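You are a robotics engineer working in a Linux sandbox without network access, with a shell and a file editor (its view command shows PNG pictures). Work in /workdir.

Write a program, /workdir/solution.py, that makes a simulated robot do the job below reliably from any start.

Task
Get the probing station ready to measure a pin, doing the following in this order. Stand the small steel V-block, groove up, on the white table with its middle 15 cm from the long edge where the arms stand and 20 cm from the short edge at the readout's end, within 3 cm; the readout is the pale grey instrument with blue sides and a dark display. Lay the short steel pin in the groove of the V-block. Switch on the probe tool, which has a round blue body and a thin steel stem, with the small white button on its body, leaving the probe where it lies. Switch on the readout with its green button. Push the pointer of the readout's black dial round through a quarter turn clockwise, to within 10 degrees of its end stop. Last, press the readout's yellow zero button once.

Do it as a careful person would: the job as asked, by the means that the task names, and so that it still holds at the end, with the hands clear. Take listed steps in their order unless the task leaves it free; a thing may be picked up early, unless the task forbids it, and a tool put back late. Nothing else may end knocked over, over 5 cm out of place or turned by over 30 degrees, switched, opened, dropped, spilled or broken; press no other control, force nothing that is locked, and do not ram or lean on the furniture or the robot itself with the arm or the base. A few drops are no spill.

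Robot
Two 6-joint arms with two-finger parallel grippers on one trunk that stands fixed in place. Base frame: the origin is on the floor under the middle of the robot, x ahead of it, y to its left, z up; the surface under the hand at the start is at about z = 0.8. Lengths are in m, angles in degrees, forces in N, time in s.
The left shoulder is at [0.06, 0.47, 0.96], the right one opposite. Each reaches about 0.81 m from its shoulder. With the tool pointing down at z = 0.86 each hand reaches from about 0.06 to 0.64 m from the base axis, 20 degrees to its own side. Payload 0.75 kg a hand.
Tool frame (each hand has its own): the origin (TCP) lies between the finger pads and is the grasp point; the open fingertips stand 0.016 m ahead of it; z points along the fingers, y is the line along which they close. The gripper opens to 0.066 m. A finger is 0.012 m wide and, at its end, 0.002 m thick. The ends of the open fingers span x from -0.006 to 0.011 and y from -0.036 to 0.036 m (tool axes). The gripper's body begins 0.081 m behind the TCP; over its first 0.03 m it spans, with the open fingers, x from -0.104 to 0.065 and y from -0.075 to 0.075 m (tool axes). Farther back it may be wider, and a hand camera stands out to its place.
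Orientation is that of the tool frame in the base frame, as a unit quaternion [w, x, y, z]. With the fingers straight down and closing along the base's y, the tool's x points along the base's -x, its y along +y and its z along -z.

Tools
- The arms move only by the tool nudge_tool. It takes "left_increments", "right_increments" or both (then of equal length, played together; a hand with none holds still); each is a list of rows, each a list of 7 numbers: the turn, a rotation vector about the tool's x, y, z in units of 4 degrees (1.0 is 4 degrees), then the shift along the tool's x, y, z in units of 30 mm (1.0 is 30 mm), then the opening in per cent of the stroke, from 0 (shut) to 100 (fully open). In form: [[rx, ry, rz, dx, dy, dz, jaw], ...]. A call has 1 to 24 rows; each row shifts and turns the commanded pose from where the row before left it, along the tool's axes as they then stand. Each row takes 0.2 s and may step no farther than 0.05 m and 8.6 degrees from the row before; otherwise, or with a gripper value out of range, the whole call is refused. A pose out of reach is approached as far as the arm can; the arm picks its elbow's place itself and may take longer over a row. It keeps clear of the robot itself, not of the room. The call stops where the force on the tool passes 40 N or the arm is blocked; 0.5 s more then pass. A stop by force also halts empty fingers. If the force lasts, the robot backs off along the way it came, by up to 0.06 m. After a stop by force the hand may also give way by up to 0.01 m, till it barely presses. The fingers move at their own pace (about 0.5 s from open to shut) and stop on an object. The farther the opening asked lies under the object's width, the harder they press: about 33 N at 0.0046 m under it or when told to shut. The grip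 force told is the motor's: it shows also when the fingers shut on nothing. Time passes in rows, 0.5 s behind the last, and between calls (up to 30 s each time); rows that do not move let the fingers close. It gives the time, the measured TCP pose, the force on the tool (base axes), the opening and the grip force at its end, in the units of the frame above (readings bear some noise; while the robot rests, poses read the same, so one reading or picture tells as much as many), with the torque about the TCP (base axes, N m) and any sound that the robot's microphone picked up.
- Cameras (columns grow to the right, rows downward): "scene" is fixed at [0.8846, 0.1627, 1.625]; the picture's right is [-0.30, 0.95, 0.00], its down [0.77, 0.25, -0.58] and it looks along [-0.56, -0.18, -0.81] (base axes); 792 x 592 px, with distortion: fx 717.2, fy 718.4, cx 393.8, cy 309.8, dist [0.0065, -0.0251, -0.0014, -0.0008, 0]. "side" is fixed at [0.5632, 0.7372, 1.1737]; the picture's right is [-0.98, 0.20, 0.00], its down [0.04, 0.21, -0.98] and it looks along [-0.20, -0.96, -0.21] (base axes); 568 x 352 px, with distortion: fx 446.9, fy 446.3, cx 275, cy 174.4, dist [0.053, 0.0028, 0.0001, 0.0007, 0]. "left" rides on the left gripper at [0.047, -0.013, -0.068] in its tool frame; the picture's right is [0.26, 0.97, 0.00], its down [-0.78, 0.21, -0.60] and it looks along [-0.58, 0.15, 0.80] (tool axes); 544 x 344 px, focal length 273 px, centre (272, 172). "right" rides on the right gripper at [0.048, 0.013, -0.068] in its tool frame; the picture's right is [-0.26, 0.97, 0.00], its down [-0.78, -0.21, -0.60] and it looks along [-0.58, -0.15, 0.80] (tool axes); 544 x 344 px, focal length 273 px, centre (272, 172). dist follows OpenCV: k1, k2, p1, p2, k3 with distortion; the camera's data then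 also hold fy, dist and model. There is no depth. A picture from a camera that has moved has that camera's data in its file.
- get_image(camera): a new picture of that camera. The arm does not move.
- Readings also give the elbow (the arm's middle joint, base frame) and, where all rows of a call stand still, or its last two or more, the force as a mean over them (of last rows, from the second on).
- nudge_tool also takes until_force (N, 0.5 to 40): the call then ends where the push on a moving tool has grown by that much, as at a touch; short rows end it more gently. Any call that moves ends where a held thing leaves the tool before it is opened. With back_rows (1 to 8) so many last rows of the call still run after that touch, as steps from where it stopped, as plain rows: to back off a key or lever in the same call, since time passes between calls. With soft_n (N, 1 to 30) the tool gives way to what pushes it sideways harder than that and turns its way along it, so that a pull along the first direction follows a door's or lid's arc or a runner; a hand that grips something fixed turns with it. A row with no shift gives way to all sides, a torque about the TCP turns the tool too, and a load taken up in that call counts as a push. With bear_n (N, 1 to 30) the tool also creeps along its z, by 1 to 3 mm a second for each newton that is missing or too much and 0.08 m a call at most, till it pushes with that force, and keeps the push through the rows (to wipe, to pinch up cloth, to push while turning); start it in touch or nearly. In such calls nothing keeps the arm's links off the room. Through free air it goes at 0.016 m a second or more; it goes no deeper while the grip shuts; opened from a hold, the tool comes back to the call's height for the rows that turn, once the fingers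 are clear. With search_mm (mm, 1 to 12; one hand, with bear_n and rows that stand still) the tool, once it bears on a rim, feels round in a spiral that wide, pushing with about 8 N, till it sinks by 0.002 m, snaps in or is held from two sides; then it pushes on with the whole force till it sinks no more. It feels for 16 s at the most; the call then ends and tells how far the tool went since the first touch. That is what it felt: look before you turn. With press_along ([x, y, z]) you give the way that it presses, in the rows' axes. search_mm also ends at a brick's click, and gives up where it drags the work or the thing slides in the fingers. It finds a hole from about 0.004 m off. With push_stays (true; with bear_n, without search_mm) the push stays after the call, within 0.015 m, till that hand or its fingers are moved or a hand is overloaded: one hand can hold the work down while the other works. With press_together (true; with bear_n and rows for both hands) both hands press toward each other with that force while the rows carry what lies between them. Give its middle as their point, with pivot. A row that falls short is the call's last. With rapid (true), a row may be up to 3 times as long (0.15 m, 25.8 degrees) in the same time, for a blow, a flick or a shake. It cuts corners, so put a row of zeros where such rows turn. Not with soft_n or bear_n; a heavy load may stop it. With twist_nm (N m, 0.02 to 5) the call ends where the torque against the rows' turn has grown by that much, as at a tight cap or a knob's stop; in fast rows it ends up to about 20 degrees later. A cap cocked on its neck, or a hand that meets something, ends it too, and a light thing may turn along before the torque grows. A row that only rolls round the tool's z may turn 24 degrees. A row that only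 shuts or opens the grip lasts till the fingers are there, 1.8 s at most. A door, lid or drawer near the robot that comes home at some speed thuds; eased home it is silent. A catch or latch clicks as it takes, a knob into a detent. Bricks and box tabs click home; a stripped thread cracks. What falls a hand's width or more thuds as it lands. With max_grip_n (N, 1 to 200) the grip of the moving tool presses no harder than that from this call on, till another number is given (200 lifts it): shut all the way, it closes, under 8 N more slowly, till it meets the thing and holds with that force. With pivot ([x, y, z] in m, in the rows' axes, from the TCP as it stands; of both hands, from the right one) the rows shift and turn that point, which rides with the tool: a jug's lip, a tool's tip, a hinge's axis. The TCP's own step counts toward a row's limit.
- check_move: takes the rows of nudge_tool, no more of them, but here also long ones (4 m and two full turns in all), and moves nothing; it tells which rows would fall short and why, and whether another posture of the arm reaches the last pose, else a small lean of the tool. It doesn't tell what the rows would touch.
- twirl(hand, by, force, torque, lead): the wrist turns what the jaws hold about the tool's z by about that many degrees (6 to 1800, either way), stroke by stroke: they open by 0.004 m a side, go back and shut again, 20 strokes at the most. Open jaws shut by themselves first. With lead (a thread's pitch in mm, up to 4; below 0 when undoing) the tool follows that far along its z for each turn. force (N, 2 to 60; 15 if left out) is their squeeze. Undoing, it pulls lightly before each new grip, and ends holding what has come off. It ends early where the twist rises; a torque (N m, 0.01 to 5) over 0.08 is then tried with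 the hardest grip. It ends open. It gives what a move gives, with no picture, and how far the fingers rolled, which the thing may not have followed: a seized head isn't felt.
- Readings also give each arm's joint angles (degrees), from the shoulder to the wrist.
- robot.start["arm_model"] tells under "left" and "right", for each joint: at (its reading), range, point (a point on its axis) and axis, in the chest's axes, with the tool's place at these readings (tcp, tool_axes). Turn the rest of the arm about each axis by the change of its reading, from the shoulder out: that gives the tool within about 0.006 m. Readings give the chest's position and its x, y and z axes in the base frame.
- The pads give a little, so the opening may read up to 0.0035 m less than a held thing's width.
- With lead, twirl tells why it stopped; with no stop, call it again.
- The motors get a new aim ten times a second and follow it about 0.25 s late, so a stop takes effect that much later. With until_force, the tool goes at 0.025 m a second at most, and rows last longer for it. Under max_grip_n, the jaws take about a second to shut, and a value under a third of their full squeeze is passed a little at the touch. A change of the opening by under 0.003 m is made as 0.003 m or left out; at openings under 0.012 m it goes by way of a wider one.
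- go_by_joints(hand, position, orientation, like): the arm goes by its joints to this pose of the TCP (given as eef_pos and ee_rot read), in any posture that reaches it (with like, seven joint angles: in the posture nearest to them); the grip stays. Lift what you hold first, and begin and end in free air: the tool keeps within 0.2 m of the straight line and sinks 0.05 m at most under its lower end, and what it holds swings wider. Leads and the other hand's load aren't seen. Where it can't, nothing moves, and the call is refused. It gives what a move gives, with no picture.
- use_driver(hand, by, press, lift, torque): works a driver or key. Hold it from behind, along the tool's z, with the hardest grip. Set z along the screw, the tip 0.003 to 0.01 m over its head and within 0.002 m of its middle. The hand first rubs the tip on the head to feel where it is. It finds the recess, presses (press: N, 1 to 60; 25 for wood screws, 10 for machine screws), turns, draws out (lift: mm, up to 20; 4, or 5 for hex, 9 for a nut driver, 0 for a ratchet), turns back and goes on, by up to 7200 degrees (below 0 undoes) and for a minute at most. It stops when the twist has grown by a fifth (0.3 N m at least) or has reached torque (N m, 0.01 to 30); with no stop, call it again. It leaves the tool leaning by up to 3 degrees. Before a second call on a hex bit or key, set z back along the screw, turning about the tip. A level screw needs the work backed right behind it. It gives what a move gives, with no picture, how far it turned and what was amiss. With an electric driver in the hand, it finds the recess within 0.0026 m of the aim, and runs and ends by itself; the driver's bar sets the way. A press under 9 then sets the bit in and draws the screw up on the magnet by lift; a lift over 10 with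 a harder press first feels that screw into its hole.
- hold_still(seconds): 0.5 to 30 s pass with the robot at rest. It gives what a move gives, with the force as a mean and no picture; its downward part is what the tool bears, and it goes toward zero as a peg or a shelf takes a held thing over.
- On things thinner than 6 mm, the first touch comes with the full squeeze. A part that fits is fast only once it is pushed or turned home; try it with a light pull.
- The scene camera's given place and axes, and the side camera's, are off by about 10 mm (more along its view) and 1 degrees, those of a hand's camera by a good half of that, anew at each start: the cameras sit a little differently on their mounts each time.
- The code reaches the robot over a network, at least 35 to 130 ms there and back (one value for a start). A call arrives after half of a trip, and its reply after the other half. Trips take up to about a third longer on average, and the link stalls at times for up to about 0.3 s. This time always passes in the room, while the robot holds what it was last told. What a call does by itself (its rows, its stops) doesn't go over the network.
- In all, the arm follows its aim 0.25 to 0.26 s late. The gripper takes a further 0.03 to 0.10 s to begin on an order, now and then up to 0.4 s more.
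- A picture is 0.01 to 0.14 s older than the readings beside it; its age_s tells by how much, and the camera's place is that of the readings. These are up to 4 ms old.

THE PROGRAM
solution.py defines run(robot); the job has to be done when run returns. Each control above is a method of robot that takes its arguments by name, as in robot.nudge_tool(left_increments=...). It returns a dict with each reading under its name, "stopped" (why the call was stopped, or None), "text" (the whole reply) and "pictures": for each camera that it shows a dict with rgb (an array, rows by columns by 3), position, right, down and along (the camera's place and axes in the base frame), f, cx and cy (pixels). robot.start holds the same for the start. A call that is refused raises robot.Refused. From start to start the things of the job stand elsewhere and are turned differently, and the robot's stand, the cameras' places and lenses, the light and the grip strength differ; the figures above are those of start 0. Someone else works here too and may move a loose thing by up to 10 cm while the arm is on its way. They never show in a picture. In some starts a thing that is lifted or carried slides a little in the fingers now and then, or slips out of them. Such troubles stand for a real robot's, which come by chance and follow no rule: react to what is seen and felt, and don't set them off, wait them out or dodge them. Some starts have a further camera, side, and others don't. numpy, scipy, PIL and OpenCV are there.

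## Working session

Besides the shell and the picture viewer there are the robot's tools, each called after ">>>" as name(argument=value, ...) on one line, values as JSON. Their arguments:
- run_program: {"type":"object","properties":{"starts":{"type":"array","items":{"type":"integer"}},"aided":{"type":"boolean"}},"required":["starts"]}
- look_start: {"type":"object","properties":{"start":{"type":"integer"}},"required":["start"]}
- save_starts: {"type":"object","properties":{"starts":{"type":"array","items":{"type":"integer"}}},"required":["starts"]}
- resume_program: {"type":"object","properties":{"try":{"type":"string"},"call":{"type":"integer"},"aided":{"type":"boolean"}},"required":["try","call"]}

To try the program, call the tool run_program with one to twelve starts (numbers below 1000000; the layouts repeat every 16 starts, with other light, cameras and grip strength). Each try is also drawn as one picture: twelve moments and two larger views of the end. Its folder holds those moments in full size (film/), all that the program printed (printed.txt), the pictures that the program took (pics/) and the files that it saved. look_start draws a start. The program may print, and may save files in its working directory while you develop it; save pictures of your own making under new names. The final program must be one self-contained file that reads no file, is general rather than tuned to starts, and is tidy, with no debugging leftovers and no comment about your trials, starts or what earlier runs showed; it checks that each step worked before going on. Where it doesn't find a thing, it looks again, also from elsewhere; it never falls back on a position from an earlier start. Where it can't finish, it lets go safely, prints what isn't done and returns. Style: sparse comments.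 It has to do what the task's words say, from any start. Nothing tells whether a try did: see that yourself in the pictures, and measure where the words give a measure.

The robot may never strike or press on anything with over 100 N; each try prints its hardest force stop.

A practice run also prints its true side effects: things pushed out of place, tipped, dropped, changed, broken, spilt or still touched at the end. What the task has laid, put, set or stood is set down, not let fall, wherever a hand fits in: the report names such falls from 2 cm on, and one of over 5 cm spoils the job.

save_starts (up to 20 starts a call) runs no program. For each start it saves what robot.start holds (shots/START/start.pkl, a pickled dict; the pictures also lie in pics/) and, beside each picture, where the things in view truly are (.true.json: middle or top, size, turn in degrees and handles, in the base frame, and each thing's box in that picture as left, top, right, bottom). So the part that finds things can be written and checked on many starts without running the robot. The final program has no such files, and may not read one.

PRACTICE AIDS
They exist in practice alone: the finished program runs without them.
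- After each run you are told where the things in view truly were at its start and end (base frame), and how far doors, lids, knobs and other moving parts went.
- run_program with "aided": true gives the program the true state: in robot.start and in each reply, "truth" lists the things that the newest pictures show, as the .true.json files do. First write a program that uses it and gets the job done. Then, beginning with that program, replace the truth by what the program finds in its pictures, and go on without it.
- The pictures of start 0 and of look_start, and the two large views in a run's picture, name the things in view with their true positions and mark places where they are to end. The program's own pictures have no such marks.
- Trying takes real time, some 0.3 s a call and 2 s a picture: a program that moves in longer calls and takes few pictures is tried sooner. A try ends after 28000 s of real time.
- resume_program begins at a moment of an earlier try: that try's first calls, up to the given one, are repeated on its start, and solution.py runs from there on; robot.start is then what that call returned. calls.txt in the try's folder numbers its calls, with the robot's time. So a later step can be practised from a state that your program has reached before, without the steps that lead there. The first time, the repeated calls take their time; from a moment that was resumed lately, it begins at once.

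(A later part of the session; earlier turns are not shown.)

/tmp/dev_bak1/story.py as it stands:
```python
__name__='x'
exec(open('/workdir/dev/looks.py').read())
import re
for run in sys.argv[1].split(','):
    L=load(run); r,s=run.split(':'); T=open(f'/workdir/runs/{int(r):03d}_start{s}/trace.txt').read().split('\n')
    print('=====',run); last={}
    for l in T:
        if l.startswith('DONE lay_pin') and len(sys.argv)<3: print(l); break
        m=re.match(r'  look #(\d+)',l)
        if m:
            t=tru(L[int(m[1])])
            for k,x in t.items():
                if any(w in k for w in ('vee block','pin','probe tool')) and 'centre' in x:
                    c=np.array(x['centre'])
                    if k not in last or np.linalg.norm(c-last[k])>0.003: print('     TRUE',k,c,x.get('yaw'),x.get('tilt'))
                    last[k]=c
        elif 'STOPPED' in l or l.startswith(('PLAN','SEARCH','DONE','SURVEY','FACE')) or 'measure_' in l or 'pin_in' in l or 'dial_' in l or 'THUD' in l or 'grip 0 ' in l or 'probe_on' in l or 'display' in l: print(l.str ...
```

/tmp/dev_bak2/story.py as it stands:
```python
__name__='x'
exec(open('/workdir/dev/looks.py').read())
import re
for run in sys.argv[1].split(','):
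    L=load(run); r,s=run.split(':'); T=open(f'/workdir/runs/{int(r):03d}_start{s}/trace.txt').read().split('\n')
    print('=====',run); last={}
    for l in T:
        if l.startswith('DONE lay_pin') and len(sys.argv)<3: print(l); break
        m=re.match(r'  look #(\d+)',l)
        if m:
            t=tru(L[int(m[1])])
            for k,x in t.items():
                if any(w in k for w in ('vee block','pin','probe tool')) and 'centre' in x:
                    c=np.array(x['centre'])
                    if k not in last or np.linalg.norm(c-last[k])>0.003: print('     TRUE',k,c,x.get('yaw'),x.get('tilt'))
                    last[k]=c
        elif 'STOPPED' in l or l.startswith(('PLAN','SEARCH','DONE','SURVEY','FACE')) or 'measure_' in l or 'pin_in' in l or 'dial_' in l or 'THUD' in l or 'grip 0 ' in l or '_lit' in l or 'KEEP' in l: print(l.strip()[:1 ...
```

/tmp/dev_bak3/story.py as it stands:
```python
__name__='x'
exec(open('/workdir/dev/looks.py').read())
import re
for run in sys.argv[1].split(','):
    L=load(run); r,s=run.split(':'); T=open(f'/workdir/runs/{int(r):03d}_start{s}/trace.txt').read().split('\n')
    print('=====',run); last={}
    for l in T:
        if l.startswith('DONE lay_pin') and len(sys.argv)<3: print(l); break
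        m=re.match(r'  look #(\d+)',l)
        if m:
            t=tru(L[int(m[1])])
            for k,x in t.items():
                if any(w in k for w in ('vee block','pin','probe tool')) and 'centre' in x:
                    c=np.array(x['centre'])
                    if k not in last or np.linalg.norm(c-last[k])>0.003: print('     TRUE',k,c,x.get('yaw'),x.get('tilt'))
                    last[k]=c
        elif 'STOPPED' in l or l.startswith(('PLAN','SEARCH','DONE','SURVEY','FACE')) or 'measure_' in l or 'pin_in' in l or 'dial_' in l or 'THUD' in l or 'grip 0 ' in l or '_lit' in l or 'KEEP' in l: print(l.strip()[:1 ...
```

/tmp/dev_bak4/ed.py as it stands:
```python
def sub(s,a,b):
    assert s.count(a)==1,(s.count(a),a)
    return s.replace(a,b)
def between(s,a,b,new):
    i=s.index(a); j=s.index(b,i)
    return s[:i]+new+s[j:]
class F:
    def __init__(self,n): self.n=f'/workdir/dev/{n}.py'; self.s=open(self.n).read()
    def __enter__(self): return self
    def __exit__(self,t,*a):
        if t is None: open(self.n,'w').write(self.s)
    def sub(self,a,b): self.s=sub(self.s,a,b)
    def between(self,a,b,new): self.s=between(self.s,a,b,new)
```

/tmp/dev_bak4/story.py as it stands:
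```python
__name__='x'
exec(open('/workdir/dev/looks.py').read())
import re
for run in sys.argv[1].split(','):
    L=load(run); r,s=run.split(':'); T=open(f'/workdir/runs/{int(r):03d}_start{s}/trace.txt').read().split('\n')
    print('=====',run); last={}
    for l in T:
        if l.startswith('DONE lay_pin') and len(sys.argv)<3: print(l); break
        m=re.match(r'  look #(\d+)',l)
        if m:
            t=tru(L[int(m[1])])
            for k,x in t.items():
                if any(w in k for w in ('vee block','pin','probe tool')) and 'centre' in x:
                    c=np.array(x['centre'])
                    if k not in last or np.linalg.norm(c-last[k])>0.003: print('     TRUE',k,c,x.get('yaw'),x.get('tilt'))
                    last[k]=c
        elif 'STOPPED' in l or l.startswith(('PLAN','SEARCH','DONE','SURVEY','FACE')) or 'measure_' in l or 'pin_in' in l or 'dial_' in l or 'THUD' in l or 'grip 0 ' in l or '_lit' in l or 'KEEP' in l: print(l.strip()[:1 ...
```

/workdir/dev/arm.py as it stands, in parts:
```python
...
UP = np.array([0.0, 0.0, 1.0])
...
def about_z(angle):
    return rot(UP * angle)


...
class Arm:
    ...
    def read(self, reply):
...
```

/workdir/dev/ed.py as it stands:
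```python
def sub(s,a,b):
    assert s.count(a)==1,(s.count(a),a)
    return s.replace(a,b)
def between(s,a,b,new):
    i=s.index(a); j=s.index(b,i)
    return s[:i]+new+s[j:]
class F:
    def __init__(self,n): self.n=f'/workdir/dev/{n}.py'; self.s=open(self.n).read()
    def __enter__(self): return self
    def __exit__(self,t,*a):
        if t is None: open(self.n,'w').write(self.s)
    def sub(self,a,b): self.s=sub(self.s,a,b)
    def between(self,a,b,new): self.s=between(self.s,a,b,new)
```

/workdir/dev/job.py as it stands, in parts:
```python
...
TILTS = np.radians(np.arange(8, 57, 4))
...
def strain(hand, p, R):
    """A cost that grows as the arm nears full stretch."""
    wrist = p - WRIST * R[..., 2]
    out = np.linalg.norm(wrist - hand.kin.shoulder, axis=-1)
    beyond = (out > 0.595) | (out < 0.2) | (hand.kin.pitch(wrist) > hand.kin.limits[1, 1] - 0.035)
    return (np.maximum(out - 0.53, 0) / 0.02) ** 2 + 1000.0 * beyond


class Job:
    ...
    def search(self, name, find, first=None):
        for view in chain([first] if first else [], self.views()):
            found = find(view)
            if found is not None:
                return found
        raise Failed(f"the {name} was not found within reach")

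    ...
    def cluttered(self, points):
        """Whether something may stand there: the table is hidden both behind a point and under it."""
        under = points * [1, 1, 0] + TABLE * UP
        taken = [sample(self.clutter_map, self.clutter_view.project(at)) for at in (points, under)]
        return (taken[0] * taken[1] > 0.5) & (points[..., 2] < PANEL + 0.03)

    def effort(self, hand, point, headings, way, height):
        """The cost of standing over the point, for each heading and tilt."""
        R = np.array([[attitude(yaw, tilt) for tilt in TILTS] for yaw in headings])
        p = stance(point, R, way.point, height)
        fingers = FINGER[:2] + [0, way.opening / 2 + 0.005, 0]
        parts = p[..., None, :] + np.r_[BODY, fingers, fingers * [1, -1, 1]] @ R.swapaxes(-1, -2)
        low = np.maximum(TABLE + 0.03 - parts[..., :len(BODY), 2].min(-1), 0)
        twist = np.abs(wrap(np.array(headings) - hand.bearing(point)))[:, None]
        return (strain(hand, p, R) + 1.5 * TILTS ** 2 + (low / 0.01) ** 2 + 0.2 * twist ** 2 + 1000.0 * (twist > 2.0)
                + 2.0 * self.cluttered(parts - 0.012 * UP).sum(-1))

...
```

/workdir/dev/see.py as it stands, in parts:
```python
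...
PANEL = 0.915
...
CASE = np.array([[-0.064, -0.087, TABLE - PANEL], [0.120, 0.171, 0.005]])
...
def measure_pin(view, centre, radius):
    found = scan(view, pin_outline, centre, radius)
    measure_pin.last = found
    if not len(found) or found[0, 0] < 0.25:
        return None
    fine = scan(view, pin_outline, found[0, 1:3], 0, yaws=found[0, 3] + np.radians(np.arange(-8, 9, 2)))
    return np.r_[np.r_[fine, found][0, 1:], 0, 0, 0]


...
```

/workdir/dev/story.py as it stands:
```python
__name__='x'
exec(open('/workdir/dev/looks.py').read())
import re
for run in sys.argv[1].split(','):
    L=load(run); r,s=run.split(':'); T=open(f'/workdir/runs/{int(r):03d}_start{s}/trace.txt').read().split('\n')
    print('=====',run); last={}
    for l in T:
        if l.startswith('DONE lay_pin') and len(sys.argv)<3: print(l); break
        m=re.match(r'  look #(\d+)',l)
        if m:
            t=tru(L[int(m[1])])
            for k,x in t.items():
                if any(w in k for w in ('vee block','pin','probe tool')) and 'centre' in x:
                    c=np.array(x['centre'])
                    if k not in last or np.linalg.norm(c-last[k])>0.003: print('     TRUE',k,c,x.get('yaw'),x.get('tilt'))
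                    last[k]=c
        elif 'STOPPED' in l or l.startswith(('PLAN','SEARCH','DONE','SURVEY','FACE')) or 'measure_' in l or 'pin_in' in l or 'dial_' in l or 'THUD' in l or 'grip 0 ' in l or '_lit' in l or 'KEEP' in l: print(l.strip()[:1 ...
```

>>> run_program(starts=[6,22,11,13,14,7], aided=true)

```text
start 6: the program ran to its end; ended at 205 s after 111 calls; force stops 0; side effects: none; picture: runs/026_start6/film.png
truly, at the start (base frame, m): vee block middle [0.486, -0.088, 0.816], turned 137.0 degrees; table readout end top [0.38, -0.08, 0.8], turned -90.0 degrees; steel dowel pin middle [0.32, -0.05, 0.804], turned -90.0 degrees; probe power button middle [0.526, 0.19, 0.865], slid to -0.0 (shut 0.0, open 0.002); readout power button middle [0.647, 0.191, 0.918], slid to -0.0 (shut 0.0, open 0.002); readout mode dial middle [0.652, 0.078, 0.924], turned to 0.0 degrees (shut 0.0, open 90.0); readout zero button middle [0.647, 0.143, 0.918], slid to -0.0 (shut 0.0, open 0.002); marker pen middle [0.35, -0.5, 0.809], turned -90.0 degrees; probe roller middle [0.365, 0.19, 0.832], turned to -0.0 degrees (shut 0.0, open 360.0); masking tape middle [0.35, -0.35, 0.812], turned -90.0 degrees; probe tool middle [0.452, 0.19, 0.832], turned -90.0 degrees; reference ball middle [0.53, -0.3, 0.844], turned -90.0 degrees
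truly, at the end (base frame, m): vee block middle [0.39, 0.074, 0.816], turned 152.0 degrees; table readout end top [0.38, -0.08, 0.8], turned -90.0 degrees; steel dowel pin middle [0.39, 0.075, 0.823], turned -28.0 degrees; probe power button middle [0.526, 0.19, 0.865], slid to -0.0 (shut 0.0, open 0.002); readout power button middle [0.647, 0.191, 0.918], slid to -0.0 (shut 0.0, open 0.002); readout mode dial middle [0.652, 0.078, 0.924], turned to 0.0 degrees (shut 0.0, open 90.0); readout zero button middle [0.647, 0.143, 0.918], slid to -0.0 (shut 0.0, open 0.002); marker pen middle [0.35, -0.5, 0.809], turned -90.0 degrees; masking tape middle [0.35, -0.35, 0.812], turned -90.0 degrees; probe roller middle [0.365, 0.19, 0.832], turned to -0.0 degrees (shut 0.0, open 360.0); reference ball middle [0.53, -0.3, 0.844], turned -90.0 degrees
truly, parts that move: probe power button slides from 0 (shut) to 2 (open) mm: -0 at the start, -0 to -0 on the way, -0 at the end; readout power button slides from 0 (shut) to 2 (open) mm: -0 at the start, -0 to -0 on the way, -0 at the end; readout mode dial turns from 0 (shut) to 90 (open) degrees: 0 at the start, 0 to 0 on the way, 0 at the end; readout zero button slides from 0 (shut) to 2 (open) mm: -0 at the start, -0 to -0 on the way, -0 at the end; probe roller turns from 0 (shut) to 360 (open) degrees: -0 at the start, -0 to -0 on the way, -0 at the end
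stops 0 looks 15 plans 13 ['DONE keep_block t=204.8']

start 22: the program ran to its end; ended at 126 s after 69 calls; force stops 0; side effects: none; picture: runs/026_start22/film.png
truly, at the start (base frame, m): vee block middle [0.486, -0.088, 0.816], turned 137.0 degrees; table readout end top [0.38, -0.08, 0.8], turned -90.0 degrees; steel dowel pin middle [0.32, -0.05, 0.804], turned -90.0 degrees; probe power button middle [0.527, 0.19, 0.865], slid to -0.0 (shut 0.0, open 0.002); readout power button middle [0.647, 0.191, 0.918], slid to -0.0 (shut 0.0, open 0.002); readout mode dial middle [0.652, 0.078, 0.924], turned to 0.0 degrees (shut 0.0, open 90.0); readout zero button middle [0.647, 0.143, 0.918], slid to -0.0 (shut 0.0, open 0.002); probe roller middle [0.365, 0.19, 0.832], turned to -0.0 degrees (shut 0.0, open 360.0); eraser middle [0.3, -0.17, 0.806], turned -90.0 degrees; probe tool middle [0.452, 0.19, 0.832], turned -90.0 degrees; masking tape middle [0.35, -0.35, 0.812], turned -90.0 degrees
truly, at the end (base frame, m): vee block middle [0.388, 0.081, 0.816], turned 162.0 degrees; table readout end top [0.38, -0.08, 0.8], turned -90.0 degrees; steel dowel pin middle [0.387, 0.077, 0.823], turned -18.0 degrees; probe power button middle [0.527, 0.19, 0.865], slid to -0.0 (shut 0.0, open 0.002); readout power button middle [0.647, 0.191, 0.918], slid to -0.0 (shut 0.0, open 0.002); readout mode dial middle [0.652, 0.078, 0.924], turned to 0.0 degrees (shut 0.0, open 90.0); readout zero button middle [0.647, 0.143, 0.918], slid to -0.0 (shut 0.0, open 0.002); marker pen middle [0.35, -0.5, 0.809], turned -90.0 degrees; masking tape middle [0.35, -0.35, 0.812], turned -90.0 degrees; probe roller middle [0.365, 0.19, 0.832], turned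 to -0.0 degrees (shut 0.0, open 360.0); reference ball middle [0.53, -0.3, 0.844], turned -90.0 degrees
truly, parts that move: probe power button slides from 0 (shut) to 2 (open) mm: -0 at the start, -0 to -0 on the way, -0 at the end; readout power button slides from 0 (shut) to 2 (open) mm: -0 at the start, -0 to -0 on the way, -0 at the end; readout mode dial turns from 0 (shut) to 90 (open) degrees: 0 at the start, 0 to 0 on the way, 0 at the end; readout zero button slides from 0 (shut) to 2 (open) mm: -0 at the start, -0 to -0 on the way, -0 at the end; probe roller turns from 0 (shut) to 360 (open) degrees: -0 at the start, -0 to -0 on the way, -0 at the end
stops 0 looks 8 plans 7 ['DONE keep_block t=125.8']

start 11: the program ran to its end; ended at 105 s after 58 calls; force stops 0; side effects: none; picture: runs/026_start11/film.png
truly, at the start (base frame, m): vee block middle [0.476, -0.017, 0.816], turned 15.0 degrees; table readout end top [0.38, -0.08, 0.8], turned -90.0 degrees; steel dowel pin middle [0.32, -0.05, 0.804], turned -90.0 degrees; probe power button middle [0.526, 0.19, 0.865], slid to -0.0 (shut 0.0, open 0.002); readout power button middle [0.647, 0.191, 0.918], slid to -0.0 (shut 0.0, open 0.002); readout mode dial middle [0.652, 0.078, 0.924], turned to 0.0 degrees (shut 0.0, open 90.0); readout zero button middle [0.647, 0.143, 0.918], slid to -0.0 (shut 0.0, open 0.002); probe roller middle [0.365, 0.19, 0.832], turned to -0.0 degrees (shut 0.0, open 360.0); marker pen middle [0.35, -0.5, 0.809], turned -90.0 degrees; masking tape middle [0.35, -0.35, 0.812], turned -90.0 degrees; probe tool middle [0.452, 0.19, 0.832], turned -90.0 degrees; reference ball middle [0.53, -0.3, 0.844], turned -90.0 degrees
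truly, at the end (base frame, m): vee block middle [0.383, 0.08, 0.816], turned 31.0 degrees; table readout end top [0.38, -0.08, 0.8], turned -90.0 degrees; steel dowel pin middle [0.382, 0.082, 0.823], turned -149.0 degrees; probe power button middle [0.526, 0.19, 0.865], slid to -0.0 (shut 0.0, open 0.002); readout power button middle [0.647, 0.191, 0.918], slid to -0.0 (shut 0.0, open 0.002); readout mode dial middle [0.652, 0.078, 0.924], turned to 0.0 degrees (shut 0.0, open 90.0); readout zero button middle [0.647, 0.143, 0.918], slid to -0.0 (shut 0.0, open 0.002); marker pen middle [0.35, -0.5, 0.809], turned -90.0 degrees; masking tape middle [0.35, -0.35, 0.812], turned -90.0 degrees; probe roller middle [0.365, 0.19, 0.832], turned to -0.0 degrees (shut 0.0, open 360.0); reference ball middle [0.53, -0.3, 0.844], turned -90.0 degrees
truly, parts that move: probe power button slides from 0 (shut) to 2 (open) mm: -0 at the start, -0 to -0 on the way, -0 at the end; readout power button slides from 0 (shut) to 2 (open) mm: -0 at the start, -0 to -0 on the way, -0 at the end; readout mode dial turns from 0 (shut) to 90 (open) degrees: 0 at the start, 0 to 0 on the way, 0 at the end; readout zero button slides from 0 (shut) to 2 (open) mm: -0 at the start, -0 to -0 on the way, -0 at the end; probe roller turns from 0 (shut) to 360 (open) degrees: -0 at the start, -0 to -0 on the way, -0 at the end
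stops 0 looks 8 plans 7 ['DONE keep_block t=104.9']

start 13: the program ran to its end; ended at 184 s after 102 calls; force stops 0; side effects: none; picture: runs/026_start13/film.png
truly, at the start (base frame, m): vee block middle [0.437, -0.112, 0.816], turned -113.0 degrees; table readout end top [0.38, -0.03, 0.8], turned -90.0 degrees; steel dowel pin middle [0.32, 0.0, 0.804], turned -90.0 degrees; probe power button middle [0.526, 0.24, 0.865], slid to -0.0 (shut 0.0, open 0.002); readout power button middle [0.647, 0.241, 0.918], slid to -0.0 (shut 0.0, open 0.002); readout mode dial middle [0.652, 0.128, 0.924], turned to 0.0 degrees (shut 0.0, open 90.0); readout zero button middle [0.647, 0.193, 0.918], slid to -0.0 (shut 0.0, open 0.002); probe roller middle [0.365, 0.24, 0.832], turned to -0.0 degrees (shut 0.0, open 360.0); marker pen middle [0.35, -0.45, 0.809], turned -90.0 degrees; masking tape middle [0.35, -0.3, 0.812], turned -90.0 degrees; probe tool middle [0.452, 0.24, 0.832], turned -90.0 degrees
truly, at the end (base frame, m): vee block middle [0.383, 0.124, 0.816], turned -119.0 degrees; table readout end top [0.38, -0.03, 0.8], turned -90.0 degrees; steel dowel pin middle [0.381, 0.125, 0.823], turned -119.0 degrees; probe power button middle [0.526, 0.24, 0.865], slid to -0.0 (shut 0.0, open 0.002); readout power button middle [0.647, 0.241, 0.918], slid to -0.0 (shut 0.0, open 0.002); readout mode dial middle [0.652, 0.128, 0.924], turned to 0.0 degrees (shut 0.0, open 90.0); readout zero button middle [0.647, 0.193, 0.918], slid to -0.0 (shut 0.0, open 0.002); marker pen middle [0.35, -0.45, 0.809], turned -90.0 degrees; masking tape middle [0.35, -0.3, 0.812], turned -90.0 degrees; probe roller middle [0.365, 0.24, 0.832],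 turned to -0.0 degrees (shut 0.0, open 360.0)
truly, parts that move: probe power button slides from 0 (shut) to 2 (open) mm: -0 at the start, -0 to -0 on the way, -0 at the end; readout power button slides from 0 (shut) to 2 (open) mm: -0 at the start, -0 to -0 on the way, -0 at the end; readout mode dial turns from 0 (shut) to 90 (open) degrees: 0 at the start, 0 to 0 on the way, 0 at the end; readout zero button slides from 0 (shut) to 2 (open) mm: -0 at the start, -0 to -0 on the way, -0 at the end; probe roller turns from 0 (shut) to 360 (open) degrees: -0 at the start, -0 to -0 on the way, -0 at the end
stops 0 looks 15 plans 13 ['DONE keep_block t=184.0']

start 14: the program ran to its end; ended at 127 s after 68 calls; force stops 0; side effects: none; picture: runs/026_start14/film.png
truly, at the start (base frame, m): vee block middle [0.46, -0.142, 0.816], turned 160.0 degrees; table readout end top [0.38, -0.08, 0.8], turned -90.0 degrees; steel dowel pin middle [0.32, -0.05, 0.804], turned -90.0 degrees; probe power button middle [0.526, 0.19, 0.865], slid to -0.0 (shut 0.0, open 0.002); readout power button middle [0.647, 0.191, 0.918], slid to -0.0 (shut 0.0, open 0.002); readout mode dial middle [0.652, 0.078, 0.924], turned to 0.0 degrees (shut 0.0, open 90.0); readout zero button middle [0.647, 0.143, 0.918], slid to -0.0 (shut 0.0, open 0.002); probe roller middle [0.365, 0.19, 0.832], turned to -0.0 degrees (shut 0.0, open 360.0); marker pen middle [0.35, -0.5, 0.809], turned -90.0 degrees; masking tape middle [0.35, -0.35, 0.812], turned -90.0 degrees; probe tool middle [0.452, 0.19, 0.832], turned -90.0 degrees; reference ball middle [0.53, -0.3, 0.844], turned -90.0 degrees
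truly, at the end (base frame, m): vee block middle [0.39, 0.08, 0.816], turned 150.0 degrees; table readout end top [0.38, -0.08, 0.8], turned -90.0 degrees; steel dowel pin middle [0.385, 0.071, 0.823], turned 150.0 degrees; probe power button middle [0.526, 0.19, 0.865], slid to -0.0 (shut 0.0, open 0.002); readout power button middle [0.647, 0.191, 0.918], slid to -0.0 (shut 0.0, open 0.002); readout mode dial middle [0.652, 0.078, 0.924], turned to 0.0 degrees (shut 0.0, open 90.0); readout zero button middle [0.647, 0.143, 0.918], slid to -0.0 (shut 0.0, open 0.002); marker pen middle [0.35, -0.5, 0.809], turned -90.0 degrees; masking tape middle [0.35, -0.35, 0.812], turned -90.0 degrees; probe roller middle [0.365, 0.19, 0.832], turned to -0.0 degrees (shut 0.0, open 360.0); reference ball middle [0.53, -0.3, 0.844], turned -90.0 degrees; eraser middle [0.3, -0.17, 0.806], turned -90.0 degrees
truly, parts that move: probe power button slides from 0 (shut) to 2 (open) mm: -0 at the start, -0 to -0 on the way, -0 at the end; readout power button slides from 0 (shut) to 2 (open) mm: -0 at the start, -0 to -0 on the way, -0 at the end; readout mode dial turns from 0 (shut) to 90 (open) degrees: 0 at the start, 0 to 0 on the way, 0 at the end; readout zero button slides from 0 (shut) to 2 (open) mm: -0 at the start, -0 to -0 on the way, -0 at the end; probe roller turns from 0 (shut) to 360 (open) degrees: -0 at the start, -0 to -0 on the way, -0 at the end
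stops 0 looks 8 plans 7 ['DONE keep_block t=126.9']

start 7: the program ran to its end; ended at 1271 s after 612 calls; force stops 2, the hardest at 40 N; side effects: none; picture: runs/026_start7/film.png
truly, at the start (base frame, m): vee block middle [0.647, -0.059, 0.816], turned -36.0 degrees; table readout end top [0.608, -0.071, 0.8], turned -45.0 degrees; steel dowel pin middle [0.544, -0.092, 0.804], turned -45.0 degrees; probe power button middle [0.521, 0.224, 0.865], slid to -0.0 (shut 0.0, open 0.002); readout power button middle [0.605, 0.31, 0.918], slid to -0.0 (shut 0.0, open 0.002); readout mode dial middle [0.689, 0.233, 0.924], turned to 0.0 degrees (shut 0.0, open 90.0); readout zero button middle [0.639, 0.276, 0.918], slid to -0.0 (shut 0.0, open 0.002); probe roller middle [0.407, 0.11, 0.832], turned to -0.0 degrees (shut 0.0, open 360.0); probe tool middle [0.468, 0.171, 0.832], turned -45.0 degrees
truly, at the end (base frame, m): vee block middle [0.504, 0.04, 0.816], turned -90.0 degrees; table readout end top [0.608, -0.071, 0.8], turned -45.0 degrees; steel dowel pin middle [0.501, 0.04, 0.823], turned -90.0 degrees; probe power button middle [0.521, 0.224, 0.865], slid to -0.0 (shut 0.0, open 0.002); readout power button middle [0.619, 0.321, 0.918], slid to -0.0 (shut 0.0, open 0.002); readout mode dial middle [0.701, 0.242, 0.924], turned to 0.0 degrees (shut 0.0, open 90.0); readout zero button middle [0.652, 0.286, 0.918], slid to -0.0 (shut 0.0, open 0.002)
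truly, parts that move: probe power button slides from 0 (shut) to 2 (open) mm: -0 at the start, -0 to -0 on the way, -0 at the end; readout power button slides from 0 (shut) to 2 (open) mm: -0 at the start, -0 to -0 on the way, -0 at the end; readout mode dial turns from 0 (shut) to 90 (open) degrees: 0 at the start, 0 to 0 on the way, 0 at the end; readout zero button slides from 0 (shut) to 2 (open) mm: -0 at the start, -0 to -0 on the way, -0 at the end; probe roller turns from 0 (shut) to 360 (open) degrees: -0 at the start, -0 to -0 on the way, -0 at the end; bench supply switch turns from 0 (shut) to 90 (open) degrees: 90 at the start, 90 to 90 on the way, 90 at the end
stops 4 looks 132 plans 87 ['DONE keep_block t=1262.7']
```

```bash
cd /workdir && export OMP_NUM_THREADS=1 && python3 dev/story.py 26:7 all | grep -v "^PLAN [lr]" | grep -v "measure_block\|pin_in_groove" | cut -c1-130; grep -B7 -A2 STOPPED runs/026_start7/trace.txt | cut -c1-170
```

```text
===== 26:7
SEARCH readout [0.688  0.24   0.7854 0.     0.     0.    ]
SEARCH table's edge (array([0.2493, 0.0763, 0.8   ]), np.float64(0.8028514559173916), True)
     TRUE vee block [ 0.647 -0.059  0.816] -36.0 0
     TRUE steel dowel pin [ 0.544 -0.092  0.804] -45.0 90
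     TRUE probe tool [0.468 0.171 0.832] -45.0 90
SEARCH V-block [ 0.6536 -0.0564  0.9163  0.      0.      0.    ]
SURVEY goal [0.4997 0.0419 0.8   ] shift [ 0.0023 -0.0034  0.    ] block [653.6 -56.4  52.5   0.    0.    0. ] pin [550.4 -90.   5
grip 0 -> 0.0395
     TRUE vee block [0.5   0.046 0.816] -40.0 0
DONE stand_block t=65.8
measure_pin #5 [551.6 -91.2  41.5   0.    0.    0. ] [0.51 0.03]
measure_pin #6 [544.4 -93.6  44.5   0.    0.    0. ] [ 0.49 -0.02]
grip 0 -> 0.0065
PLAN SLIP pin 0.86
grip 0 -> 0.0
     TRUE steel dowel pin [0.499 0.016 0.836] -42.0 90
grip 0 -> 0.0502
STOPPED left stopped in row 8 (left hand): the held thing left the tool; the commanded pose is now the measured one
     TRUE vee block [0.525 0.077 0.816] -22.0 0
     TRUE steel dowel pin [0.583 0.082 0.804] -122.0 90
grip 0 -> 0.0502
     TRUE vee block [0.538 0.11  0.816] 21.0 0
DONE stand_block t=276.1
SEARCH pin [0.5888 0.0852 2.4871 0.     0.     0.    ]
measure_pin #28 None [0.16 0.14]
measure_pin #28 None [0.21 0.19]
SEARCH pin [0.5924 0.1008 2.4871 0.     0.     0.    ]
measure_pin #39 [624.8 169.2 127.5   0.    0.    0. ] [0.3 0.3]
STOPPED left stopped in row 6 (left hand): the force on the tool passed its limit at 40 N (the readings are from after the stop); 
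measure_pin #41 None [0.24 0.2 ]
measure_pin #41 [576.8  99.6 142.5   0.    0.    0. ] [0.34 0.24]
measure_pin #43 None [0.12 0.11]
measure_pin #43 None [0.12 0.11]
SEARCH pin [0.5924 0.1008 2.4871 0.     0.     0.    ]
measure_pin #54 [654.8 144.  142.5   0.    0.    0. ] [0.26 0.23]
STOPPED left stopped in row 7 (left hand): the force on the tool passed its limit at 40 N (the readings are from after the stop); 
measure_pin #56 None [ 0.01 -0.  ]
measure_pin #56 None [ 0.01 -0.  ]
SEARCH pin [0.5924 0.1008 2.4871 0.     0.     0.    ]
measure_pin #67 [623.6 174.  127.5   0.    0.    0. ] [0.26 0.23]
measure_pin #69 None [0.23 0.17]
measure_pin #69 [576.8 100.8 144.5   0.    0.    0. ] [0.32 0.23]
measure_pin #71 None [0.1  0.09]
measure_pin #71 None [0.12 0.12]
SEARCH pin [0.5924 0.1008 2.4871 0.     0.     0.    ]
measure_pin #82 [638.  160.8 135.    0.    0.    0. ] [0.27 0.17]
measure_pin #84 [572.  100.8 140.5   0.    0.    0. ] [0.43 0.25]
measure_pin #86 None [0.13 0.11]
measure_pin #86 None [0.13 0.11]
SEARCH pin [0.5924 0.1008 2.4871 0.     0.     0.    ]
measure_pin #97 None [0.15 0.09]
measure_pin #97 None [0.15 0.11]
SEARCH pin [ 0.7412 -0.33    2.618   0.      0.      0.    ]
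grip 0 -> 0.0498
     TRUE vee block [0.544 0.109 0.816] -39.0 0
DONE stand_block t=1016.5
measure_pin #110 [ 719.6 -319.2  135.     0.     0.     0. ] [0.29 0.29]
measure_pin #111 [ 712.4 -306.   118.5    0.     0.     0. ] [0.31 0.19]
DONE lay_pin t=1058.4
KEEP [[0.1197 0.5369 0.0995 0.9163]] [[0.0372 0.0576]]
grip 0 -> 0.0505
STOPPED left stopped in row 6 (left hand): the held thing left the tool; the commanded pose is now the measured one
     TRUE vee block [0.53  0.095 0.816] -36.0 0
grip 0 -> 0.0502
     TRUE vee block [0.503 0.048 0.816] -39.0 0
DONE stand_block t=1132.5
SEARCH pin [0.5852 0.0852 2.618  0.     0.     0.    ]
grip 0 -> 0.0502
     TRUE vee block [0.504 0.04  0.816] -90.0 0
DONE stand_block t=1213.7
measure_pin #128 [580.4  74.4 150.    0.    0.    0. ] [0.53 0.03]
measure_pin #129 [579.2  74.4 146.5   0.    0.    0. ] [0.58 0.02]
grip 0 -> 0.0065
     TRUE steel dowel pin [0.489 0.04  0.85 ] -103.0 93
     TRUE steel dowel pin [0.501 0.04  0.823] -90.0 90
DONE lay_pin t=1262.7
DONE keep_block t=1262.7
  look #19 left t=213.1 mount [ 5.7 -3.1 -4.6] 1.00
    measure_block #19 [494.3  37.4  48.1  -2.1   0.6  -1.7] share 0.82
      line l [0.494 0.038 0.855] err [-0.9  0.5 -1.3] q [46. 37. 84. -8. 19. 11.] F [-11.  14.   2.] op 0.0661
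      line l [0.494 0.038 0.823] err [-0.4  0.1 -0.6] q [ 46.  41.  85. -10.  15.  12.] F [-1. -2.  5.] op 0.0661
      line l [0.494 0.038 0.823] err [-0.6  0.3 -1.1] q [ 46.  41.  85. -10.  15.  13.] F [-0. -2.  4.] op 0.0661
      grip 0 -> 0.0502
      line l [0.494 0.038 0.851] err [ -2.6   3.1 -13.1] q [46. 38. 85. -8. 18. 11.] F [  0.  -1. -15.] op 0.0502
      STOPPED left stopped in row 8 (left hand): the held thing left the tool; the commanded pose is now the measured one
      line l [0.537 0.107 0.851] err [-12.3 -14.2  -2.9] q [ 48.  41.  77. -45.  42.  77.] F [-5.  6. -2.] op 0.0
      grip 0.066 -> 0.0661
--
      travel l [0.515 0.162 1.   ] err [0.2 1.3 0.2] q [ 26.  23.  75.  24.  60. -52.] F [-0. -1. -8.] op 0.0657
      grip 0.066 -> 0.0657
      line l [0.515 0.162 0.903] err [ 1.6  0.7 -1.3] q [ 26.  29.  86.  30.  46. -61.] F [ 2. -1.  6.] op 0.0657
  look #40 left t=424.4 mount [ 5.7 -3.1 -4.6] 1.00
    measure_block #40 [535.2 108.9 110.   -4.5   4.   -0.2] share 0.84
PLAN left tilt 32 turn 180 heading 290 to [0.535 0.109] cost 49.6
      grip 0.066 -> 0.0657
      STOPPED left stopped in row 6 (left hand): the force on the tool passed its limit at 40 N (the readings are from after the stop); the commanded pose is now the meas
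      line l [0.595 0.211 0.888] err [-23.2 -29.7  11.3] q [ 23.  34.  77.  26.  44. -47.] F [-10.   5.  -3.] op 0.0623
  look #41 left t=430.0 mount [ 5.7 -3.1 -4.6] 1.00
--
  look #55 left t=548.1 mount [ 5.7 -3.1 -4.6] 1.00
    measure_block #55 [531.6 108.9 109.7 -10.2   2.6  -1.1] share 0.82
PLAN left tilt 40 turn 180 heading 290 to [0.532 0.109] cost 42.4
      line l [0.514 0.174 0.935] err [-0.3 -0.4 -0.8] q [ 23.  23.  91.  41.  44. -72.] F [ 1. -1. -9.] op 0.0661
      line l [0.514 0.174 1.   ] err [-0.3  0.2  0.9] q [ 23.  19.  84.  35.  53. -63.] F [-1.  1. -8.] op 0.0661
      travel l [0.606 0.183 1.   ] err [-0.2  0.7 -1.4] q [ 25.  28.  70.  12.  43. -18.] F [-16.  10.  -3.] op 0.0661
      grip 0.066 -> 0.0661
      STOPPED left stopped in row 7 (left hand): the force on the tool passed its limit at 40 N (the readings are from after the stop); the commanded pose is now the meas
      line l [0.606 0.183 0.88 ] err [ 5.  -2.2 53. ] q [ 25.  32.  79.  17.  29. -25.] F [-2. -0. -3.] op 0.0661
  look #56 left t=558.7 mount [ 5.7 -3.1 -4.6] 1.00
--
  look #115 left t=1076.3 mount [ 5.7 -3.1 -4.6] 1.00
    measure_block #115 [543.3 105.9  50.   -3.9   1.6  -2. ] share 0.77
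      line l [0.544 0.105 0.853] err [1.4 0.1 0.1] q [37. 45. 63.  1. 53. -4.] F [ 3. -2.  5.] op 0.0657
      line l [0.544 0.105 0.821] err [ 0.9  0.1 -0.8] q [37. 47. 64.  1. 49. -4.] F [ 3. -3.  6.] op 0.0657
      line l [0.544 0.105 0.821] err [ 0.4 -0.1 -0.5] q [37. 47. 65.  2. 48. -4.] F [ 16. -12.  -7.] op 0.0657
      grip 0 -> 0.0505
      line l [0.544 0.104 0.85 ] err [ -3.    1.8 -10.2] q [37. 45. 64.  2. 52. -4.] F [  4.  -2. -13.] op 0.0505
      STOPPED left stopped in row 6 (left hand): the held thing left the tool; the commanded pose is now the measured one
      line l [0.501 0.041 0.85 ] err [13.1 21.6 -5. ] q [42. 46. 61. -1. 53.  3.] F [-6.  6. -2.] op 0.0
      grip 0.066 -> 0.0661
```

```bash
cd /workdir && cat > dev/t_slip.py <<'E'
import glob,re,os,numpy as np
for d in sorted(glob.glob('/workdir/runs/0*_start*')):
    if not os.path.exists(d+'/trace.txt'): continue
    L=open(d+'/trace.txt').read().split('\n'); plan=''
    for i,l in enumerate(L):
        if l.startswith('PLAN'): plan=l
        m=re.search(r'grip 0 -> (0.0[345]\d*)',l)
        if not m: continue
        j=next((k for k in range(i+1,len(L)) if 'grip ' in L[k]),len(L))
        seg=L[i+1:j]
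        ops=[float(x) for s in seg for x in re.findall(r' op (\S+)',s)]
        slip=any('left the tool' in s for s in seg)
        if float(m[1])>0.045 or slip or (ops and abs(ops[-1]-float(m[1]))>0.0006): print(d.split('/')[-1],m[1],'SLIP' if slip else '    ',ops[-1:],plan[:70], [s for s in seg if 'line' in s][0][6:70] if seg else '')
E
python3 dev/t_slip.py; grep -c "grip 0 -> 0.0[34]" runs/*/trace.txt | awk -F: '{s+=$2} END {print s}'
```

```text
016_start10 0.05      [0.0498] PLAN left tilt 36 turn 270 heading 0 to [0.429 0.133] cost 4.0 line l [ 0.432 -0.05   0.854] err [ -3.    3.  -12.6] q [ 48.  4
016_start2 0.05 SLIP [0.0] PLAN left tilt 36 turn 270 heading 350 to [0.384 0.081] cost 6.3 line l [0.494 0.02  0.851] err [0.6 0.2 1. ] q [ 54.  47.  64. -
016_start2 0.0503      [0.0502] PLAN left tilt 36 turn 270 heading 350 to [0.384 0.081] cost 6.4 line l [0.491 0.021 0.854] err [ -2.7   2.  -12.3] q [ 54.  47. 
016_start7 0.0395 SLIP [0.0] PLAN right tilt 48 turn 0 heading 50 to [0.5   0.042] cost 35.9 line r [ 0.649 -0.061  0.851] err [ -5.1  -3.5 -25.2] q [ 30.  6
017_start13 0.0499      [0.0499] PLAN right tilt 44 turn 270 heading 60 to [0.376 0.128] cost 3.4 line r [ 0.435 -0.112  0.851] err [ -2.2  -2.7 -10.1] q [ 36.  2
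018_start13 0.0499      [0.0499] PLAN right tilt 44 turn 270 heading 60 to [0.377 0.129] cost 3.1 line r [ 0.435 -0.112  0.851] err [ -1.9  -2.5 -10.2] q [ 36.  2
018_start18 0.0502      [0.0502] PLAN left tilt 32 turn 270 heading 350 to [0.381 0.081] cost 4.3 line l [0.493 0.019 0.855] err [ -1.8   2.1 -11.8] q [ 53.  49. 
021_start34 0.0503      [0.0501] PLAN left tilt 40 turn 270 heading 0 to [0.385 0.086] cost 10.9 line l [0.493 0.018 0.854] err [ -2.6   2.  -11.9] q [ 55.  47. 
021_start35 0.0403      [0.0395] PLAN right tilt 32 turn 0 heading 70 to [0.373 0.088] cost 6.6 line r [ 0.395 -0.056  0.85 ] err [ -2.   -2.7 -10.2] q [ 61.  3
021_start45 0.0498      [0.0498] PLAN right tilt 44 turn 270 heading 60 to [0.372 0.124] cost 2.8 line r [ 0.435 -0.112  0.852] err [ -1.8  -2.8 -10.5] q [ 36.  2
022_start49 0.0497      [0.0497] PLAN left tilt 8 turn 270 heading 330 to [0.375 0.031] cost 5.9 line l [0.413 0.077 0.85 ] err [-1.5  2.2 -8.5] q [49. 37. 77. -
022_start58 0.0499      [0.0499] PLAN left tilt 40 turn 270 heading 0 to [0.43  0.135] cost 3.9 line l [ 0.434 -0.05   0.851] err [ -2.    2.9 -13.6] q [ 48.  4
022_start66 0.0504      [0.0499] PLAN left tilt 36 turn 270 heading 270 to [0.388 0.088] cost 4.7 line l [0.494 0.02  0.854] err [ -3.4   1.9 -11.5] q [ 54.  48. 
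024_start12 0.0497      [0.0497] PLAN left tilt 32 turn 270 heading 10 to [0.429 0.128] cost 2.4 line l [ 0.479 -0.008  0.852] err [ -3.1   3.6 -14.6] q [51. 46.
024_start2 0.05      [0.0499] PLAN DRAG left tilt 32 turn 270 heading 310 to [0.454 0.047] cost 6.8 line l [0.443 0.061 0.832] err [-0.4  0.2 -5.3] q [46. 34. 93.  
024_start2 0.0502      [0.0502] PLAN left tilt 16 turn 270 heading 330 to [0.385 0.081] cost 4.6 line l [0.463 0.048 0.851] err [ -1.3   1.7 -10.1] q [46. 43. 67
025_start0 0.05      [0.0499] PLAN right tilt 32 turn 270 heading 60 to [0.384 0.085] cost 5.3 line r [ 0.369 -0.122  0.855] err [-3.3 -2.4 -8.5] q [ 60.  25. 
025_start10 0.05      [0.05] PLAN left tilt 40 turn 270 heading 0 to [0.43  0.133] cost 3.9 line l [ 0.432 -0.048  0.853] err [ -2.3   2.9 -13.3] q [ 48.  4
025_start10 0.0498      [0.0498] PLAN left tilt 12 turn 270 heading 270 to [0.43  0.133] cost 2.5 line l [0.427 0.041 0.85 ] err [-2.1  2.7 -8.7] q [50. 42. 69. -
025_start4 0.0396 SLIP [0.0] PLAN left tilt 8 turn 180 heading 250 to [0.373 0.072] cost 2.2 line l [0.369 0.058 0.852] err [ 1.  -0.3  2.2] q [ 50.  37.  75
026_start13 0.0499      [0.0499] PLAN right tilt 44 turn 270 heading 60 to [0.377 0.129] cost 3.1 line r [ 0.435 -0.112  0.852] err [ -1.2  -3.3 -10. ] q [ 36.  2
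026_start7 0.0502 SLIP [0.0] PLAN left tilt 40 turn 270 heading 10 to [0.537 0.107] cost 2.3 line l [0.494 0.038 0.851] err [ -2.6   3.1 -13.1] q [46. 38. 85
026_start7 0.0502      [0.0498] PLAN left tilt 28 turn 270 heading 20 to [0.537 0.107] cost 5.4 line l [0.522 0.07  0.852] err [ -3.8   2.7 -11.1] q [ 44.  43. 
026_start7 0.0498      [0.0498] PLAN left tilt 24 turn 270 heading 320 to [0.537 0.107] cost 47.4 line l [0.54  0.103 0.855] err [ -3.7   1.1 -10.5] q [ 44.  52. 
026_start7 0.0505 SLIP [0.0] PLAN left tilt 20 turn 270 heading 320 to [0.5   0.042] cost 10.5 line l [0.544 0.104 0.85 ] err [ -3.    1.8 -10.2] q [37. 45. 64
026_start7 0.0502      [0.0502] PLAN left tilt 24 turn 270 heading 320 to [0.5   0.042] cost 5.3 line l [0.53  0.09  0.851] err [ -1.6   2.9 -11.1] q [39. 43. 70
026_start7 0.0502      [0.0498] PLAN left tilt 36 turn 270 heading 270 to [0.5   0.042] cost 7.6 line l [0.498 0.041 0.852] err [ -3.8   2.3 -11.9] q [46. 39. 81
88
```

```bash
cd /workdir && export OMP_NUM_THREADS=1 && python3 - <<'E'
exec(open('/workdir/dev/ed.py').read())
with F('job') as f:
    f.sub("""    def effort(self, hand, point, headings, way, height):""","""    def near_readout(self, points):
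        local = (points - [*self.panel[:2], PANEL]) @ about_z(self.panel[2])
        return ((local > CASE[0] - 0.015) & (local < CASE[1] + 0.015)).all(-1)

    def effort(self, hand, point, headings, way, height):""")
    f.sub("""        return (strain(hand, p, R) + 1.5 * TILTS ** 2 + (low / 0.01) ** 2 + 0.2 * twist ** 2 + 1000.0 * (twist > 2.0)
                + 2.0 * self.cluttered(parts - 0.012 * UP).sum(-1))""","""        barred = (twist > 2.0) | self.near_readout(parts).any(-1)
        return (strain(hand, p, R) + 1.5 * TILTS ** 2 + (low / 0.01) ** 2 + 0.2 * twist ** 2
                + 2.0 * self.cluttered(parts - 0.012 * UP).sum(-1) + 1000.0 * barred)""")
with F('see') as f:
    f.sub("found[0, 0] < 0.25:","found[0, 0] < (0.25 if radius < 0.1 else 0.38):")
E
grep -h "measure_pin" runs/01[6-9]*/trace.txt runs/02[0-5]*/trace.txt | grep -v None | sed 's/.*\] \[ *//; s/ .*//; s/\]//' | sort -n | uniq -c | tr '\n' ';'; cat dev/t_far.py dev/t_plan.py
```

```text
      1 0.33;      1 0.34;      1 0.35;      2 0.4;      4 0.41;      4 0.42;      2 0.43;      5 0.44;      9 0.45;      8 0.46;     23 0.47;     18 0.48;     16 0.49;     15 0.5;     19 0.51;     11 0.52;     10 0.53;     10 0.54;     14 0.55;      9 0.56;     11 0.57;      9 0.58;     10 0.59;      2 0.6;      6 0.61;      3 0.62;      3 0.63;      3 0.64;      2 0.65;exec(open('/workdir/dev/lib.py').read())
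import time
class Rb:
    def __init__(s,n): s.start=start(n)
s=int(sys.argv[1])
j=Job(Rb(s)); pic=j.robot.start['pictures']['scene']; T=truth(s)
j.panel=j.spot_panel(j.overview(pic)); c,yaw,_=j.spot_corner(j.overview(pic))
d=np.array(T['readout mode dial']['centre']); ct=d+about_z(round(yaw/(np.pi/4))*np.pi/4)@[0.23-0.652,0.28-0.078,0]; ct[2]=0.8
j.shift=ct-c; j.panel[:2]+=j.shift[:2]; j.goal=ct+about_z(yaw)@[0.15,-0.2,0]
j.block=j.spot(j.overview(pic),block_outline); j.pin=j.spot(j.overview(pic),pin_outline); j.map_clutter(j.overview(pic))
k=j.hands[0].kin; R=attitude(0,0.7);p=k.shoulder*[1,1,0]+[0.7,0,0.82]
for h in j.hands:
    k=h.kin;p=k.shoulder*[1,1,0]+[0.7,0,0.82]; print(np.degrees(k.solve(p,R)[1]),np.degrees(k.pitch(p-WRIST*R[:,2])))
for y in (0.02,-0.06,-0.14):
  for x in (0.6,0.63,0.66,0.69,0.72):
    out=f'{x} {y}: ';t0=time.time()
    for a in (-5,15,40,65):
        j.block=np.r_[x,y,np.radians(a),0,0,0]
        try:
            m=j.plan_block(); out+=f"{'D' if m.way is BLOCK_DRAGGING else 'C'}{m.hand.side[0]} t{np.degrees(m.tilt):.0f} c{j.cost:.0f} | "
        except Failed: out+='--- | '
    print(out,round((time.time()-t0)/4,1),flush=True)
exec(open('/workdir/dev/lib.py').read())
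import time
class Rb:
    def __init__(s,n): s.start=start(n)
for s in eval(sys.argv[1]):
    j=Job(Rb(s)); pic=j.robot.start['pictures']['scene']; T=truth(s)
    j.panel=j.spot_panel(j.overview(pic)); c,yaw,_=j.spot_corner(j.overview(pic))
    d=np.array(T['readout mode dial']['centre']); ct=d+about_z(round(yaw/(np.pi/4))*np.pi/4)@[0.23-0.652,0.28-0.078,0]; ct[2]=0.8
    j.shift=ct-c; j.panel[:2]+=j.shift[:2]; j.goal=ct+about_z(yaw)@[0.15,-0.2,0]
    j.block=j.spot(j.overview(pic),block_outline); j.pin=j.spot(j.overview(pic),pin_outline); j.map_clutter(j.overview(pic))
    t0=time.time(); m=j.plan_block(); D=np.degrees
    out=f"{s} shift {(j.shift[:2]*1000).round()} blk {((j.block[:2]-T['vee block']['centre'][:2])*1000).round()} pin {j.pin is not None and ((j.pin[:2]-T['steel dowel pin']['centre'][:2])*1000).round()} | "
    while True:
        out+=f"{m.hand.side} t{D(m.tilt):.0f} turn{D(m.turn):.0f} h{D(m.heading):.0f} c{j.cost:.1f} {'' if m.target is j.goal else m.target[:2].round(2)}| "
        j.block=np.r_[m.target[:2],m.heading-m.turn,0,0,0]
        if m.target is j.goal: break
        m=j.plan_block()
    m=j.plan_pin(); out+=f"PIN {m.hand.side} t{D(m.tilt):.0f} h{D(m.heading):.0f} c{j.cost:.1f} "
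    h,R=j.face_panel(); out+=f"| panel {h.side} h{D(np.arctan2(R[1,2],R[0,2])-j.panel[2]):.0f} t{D(np.arccos(-R[2,2])):.0f} y{D(np.arcsin(R[2,1])):.0f} {D(h.kin.solve(j.on_panel(np.zeros(3))-R@HEEL,R)).round()} {time.time()-t0:.1f}s"
    print(out,flush=True)
```

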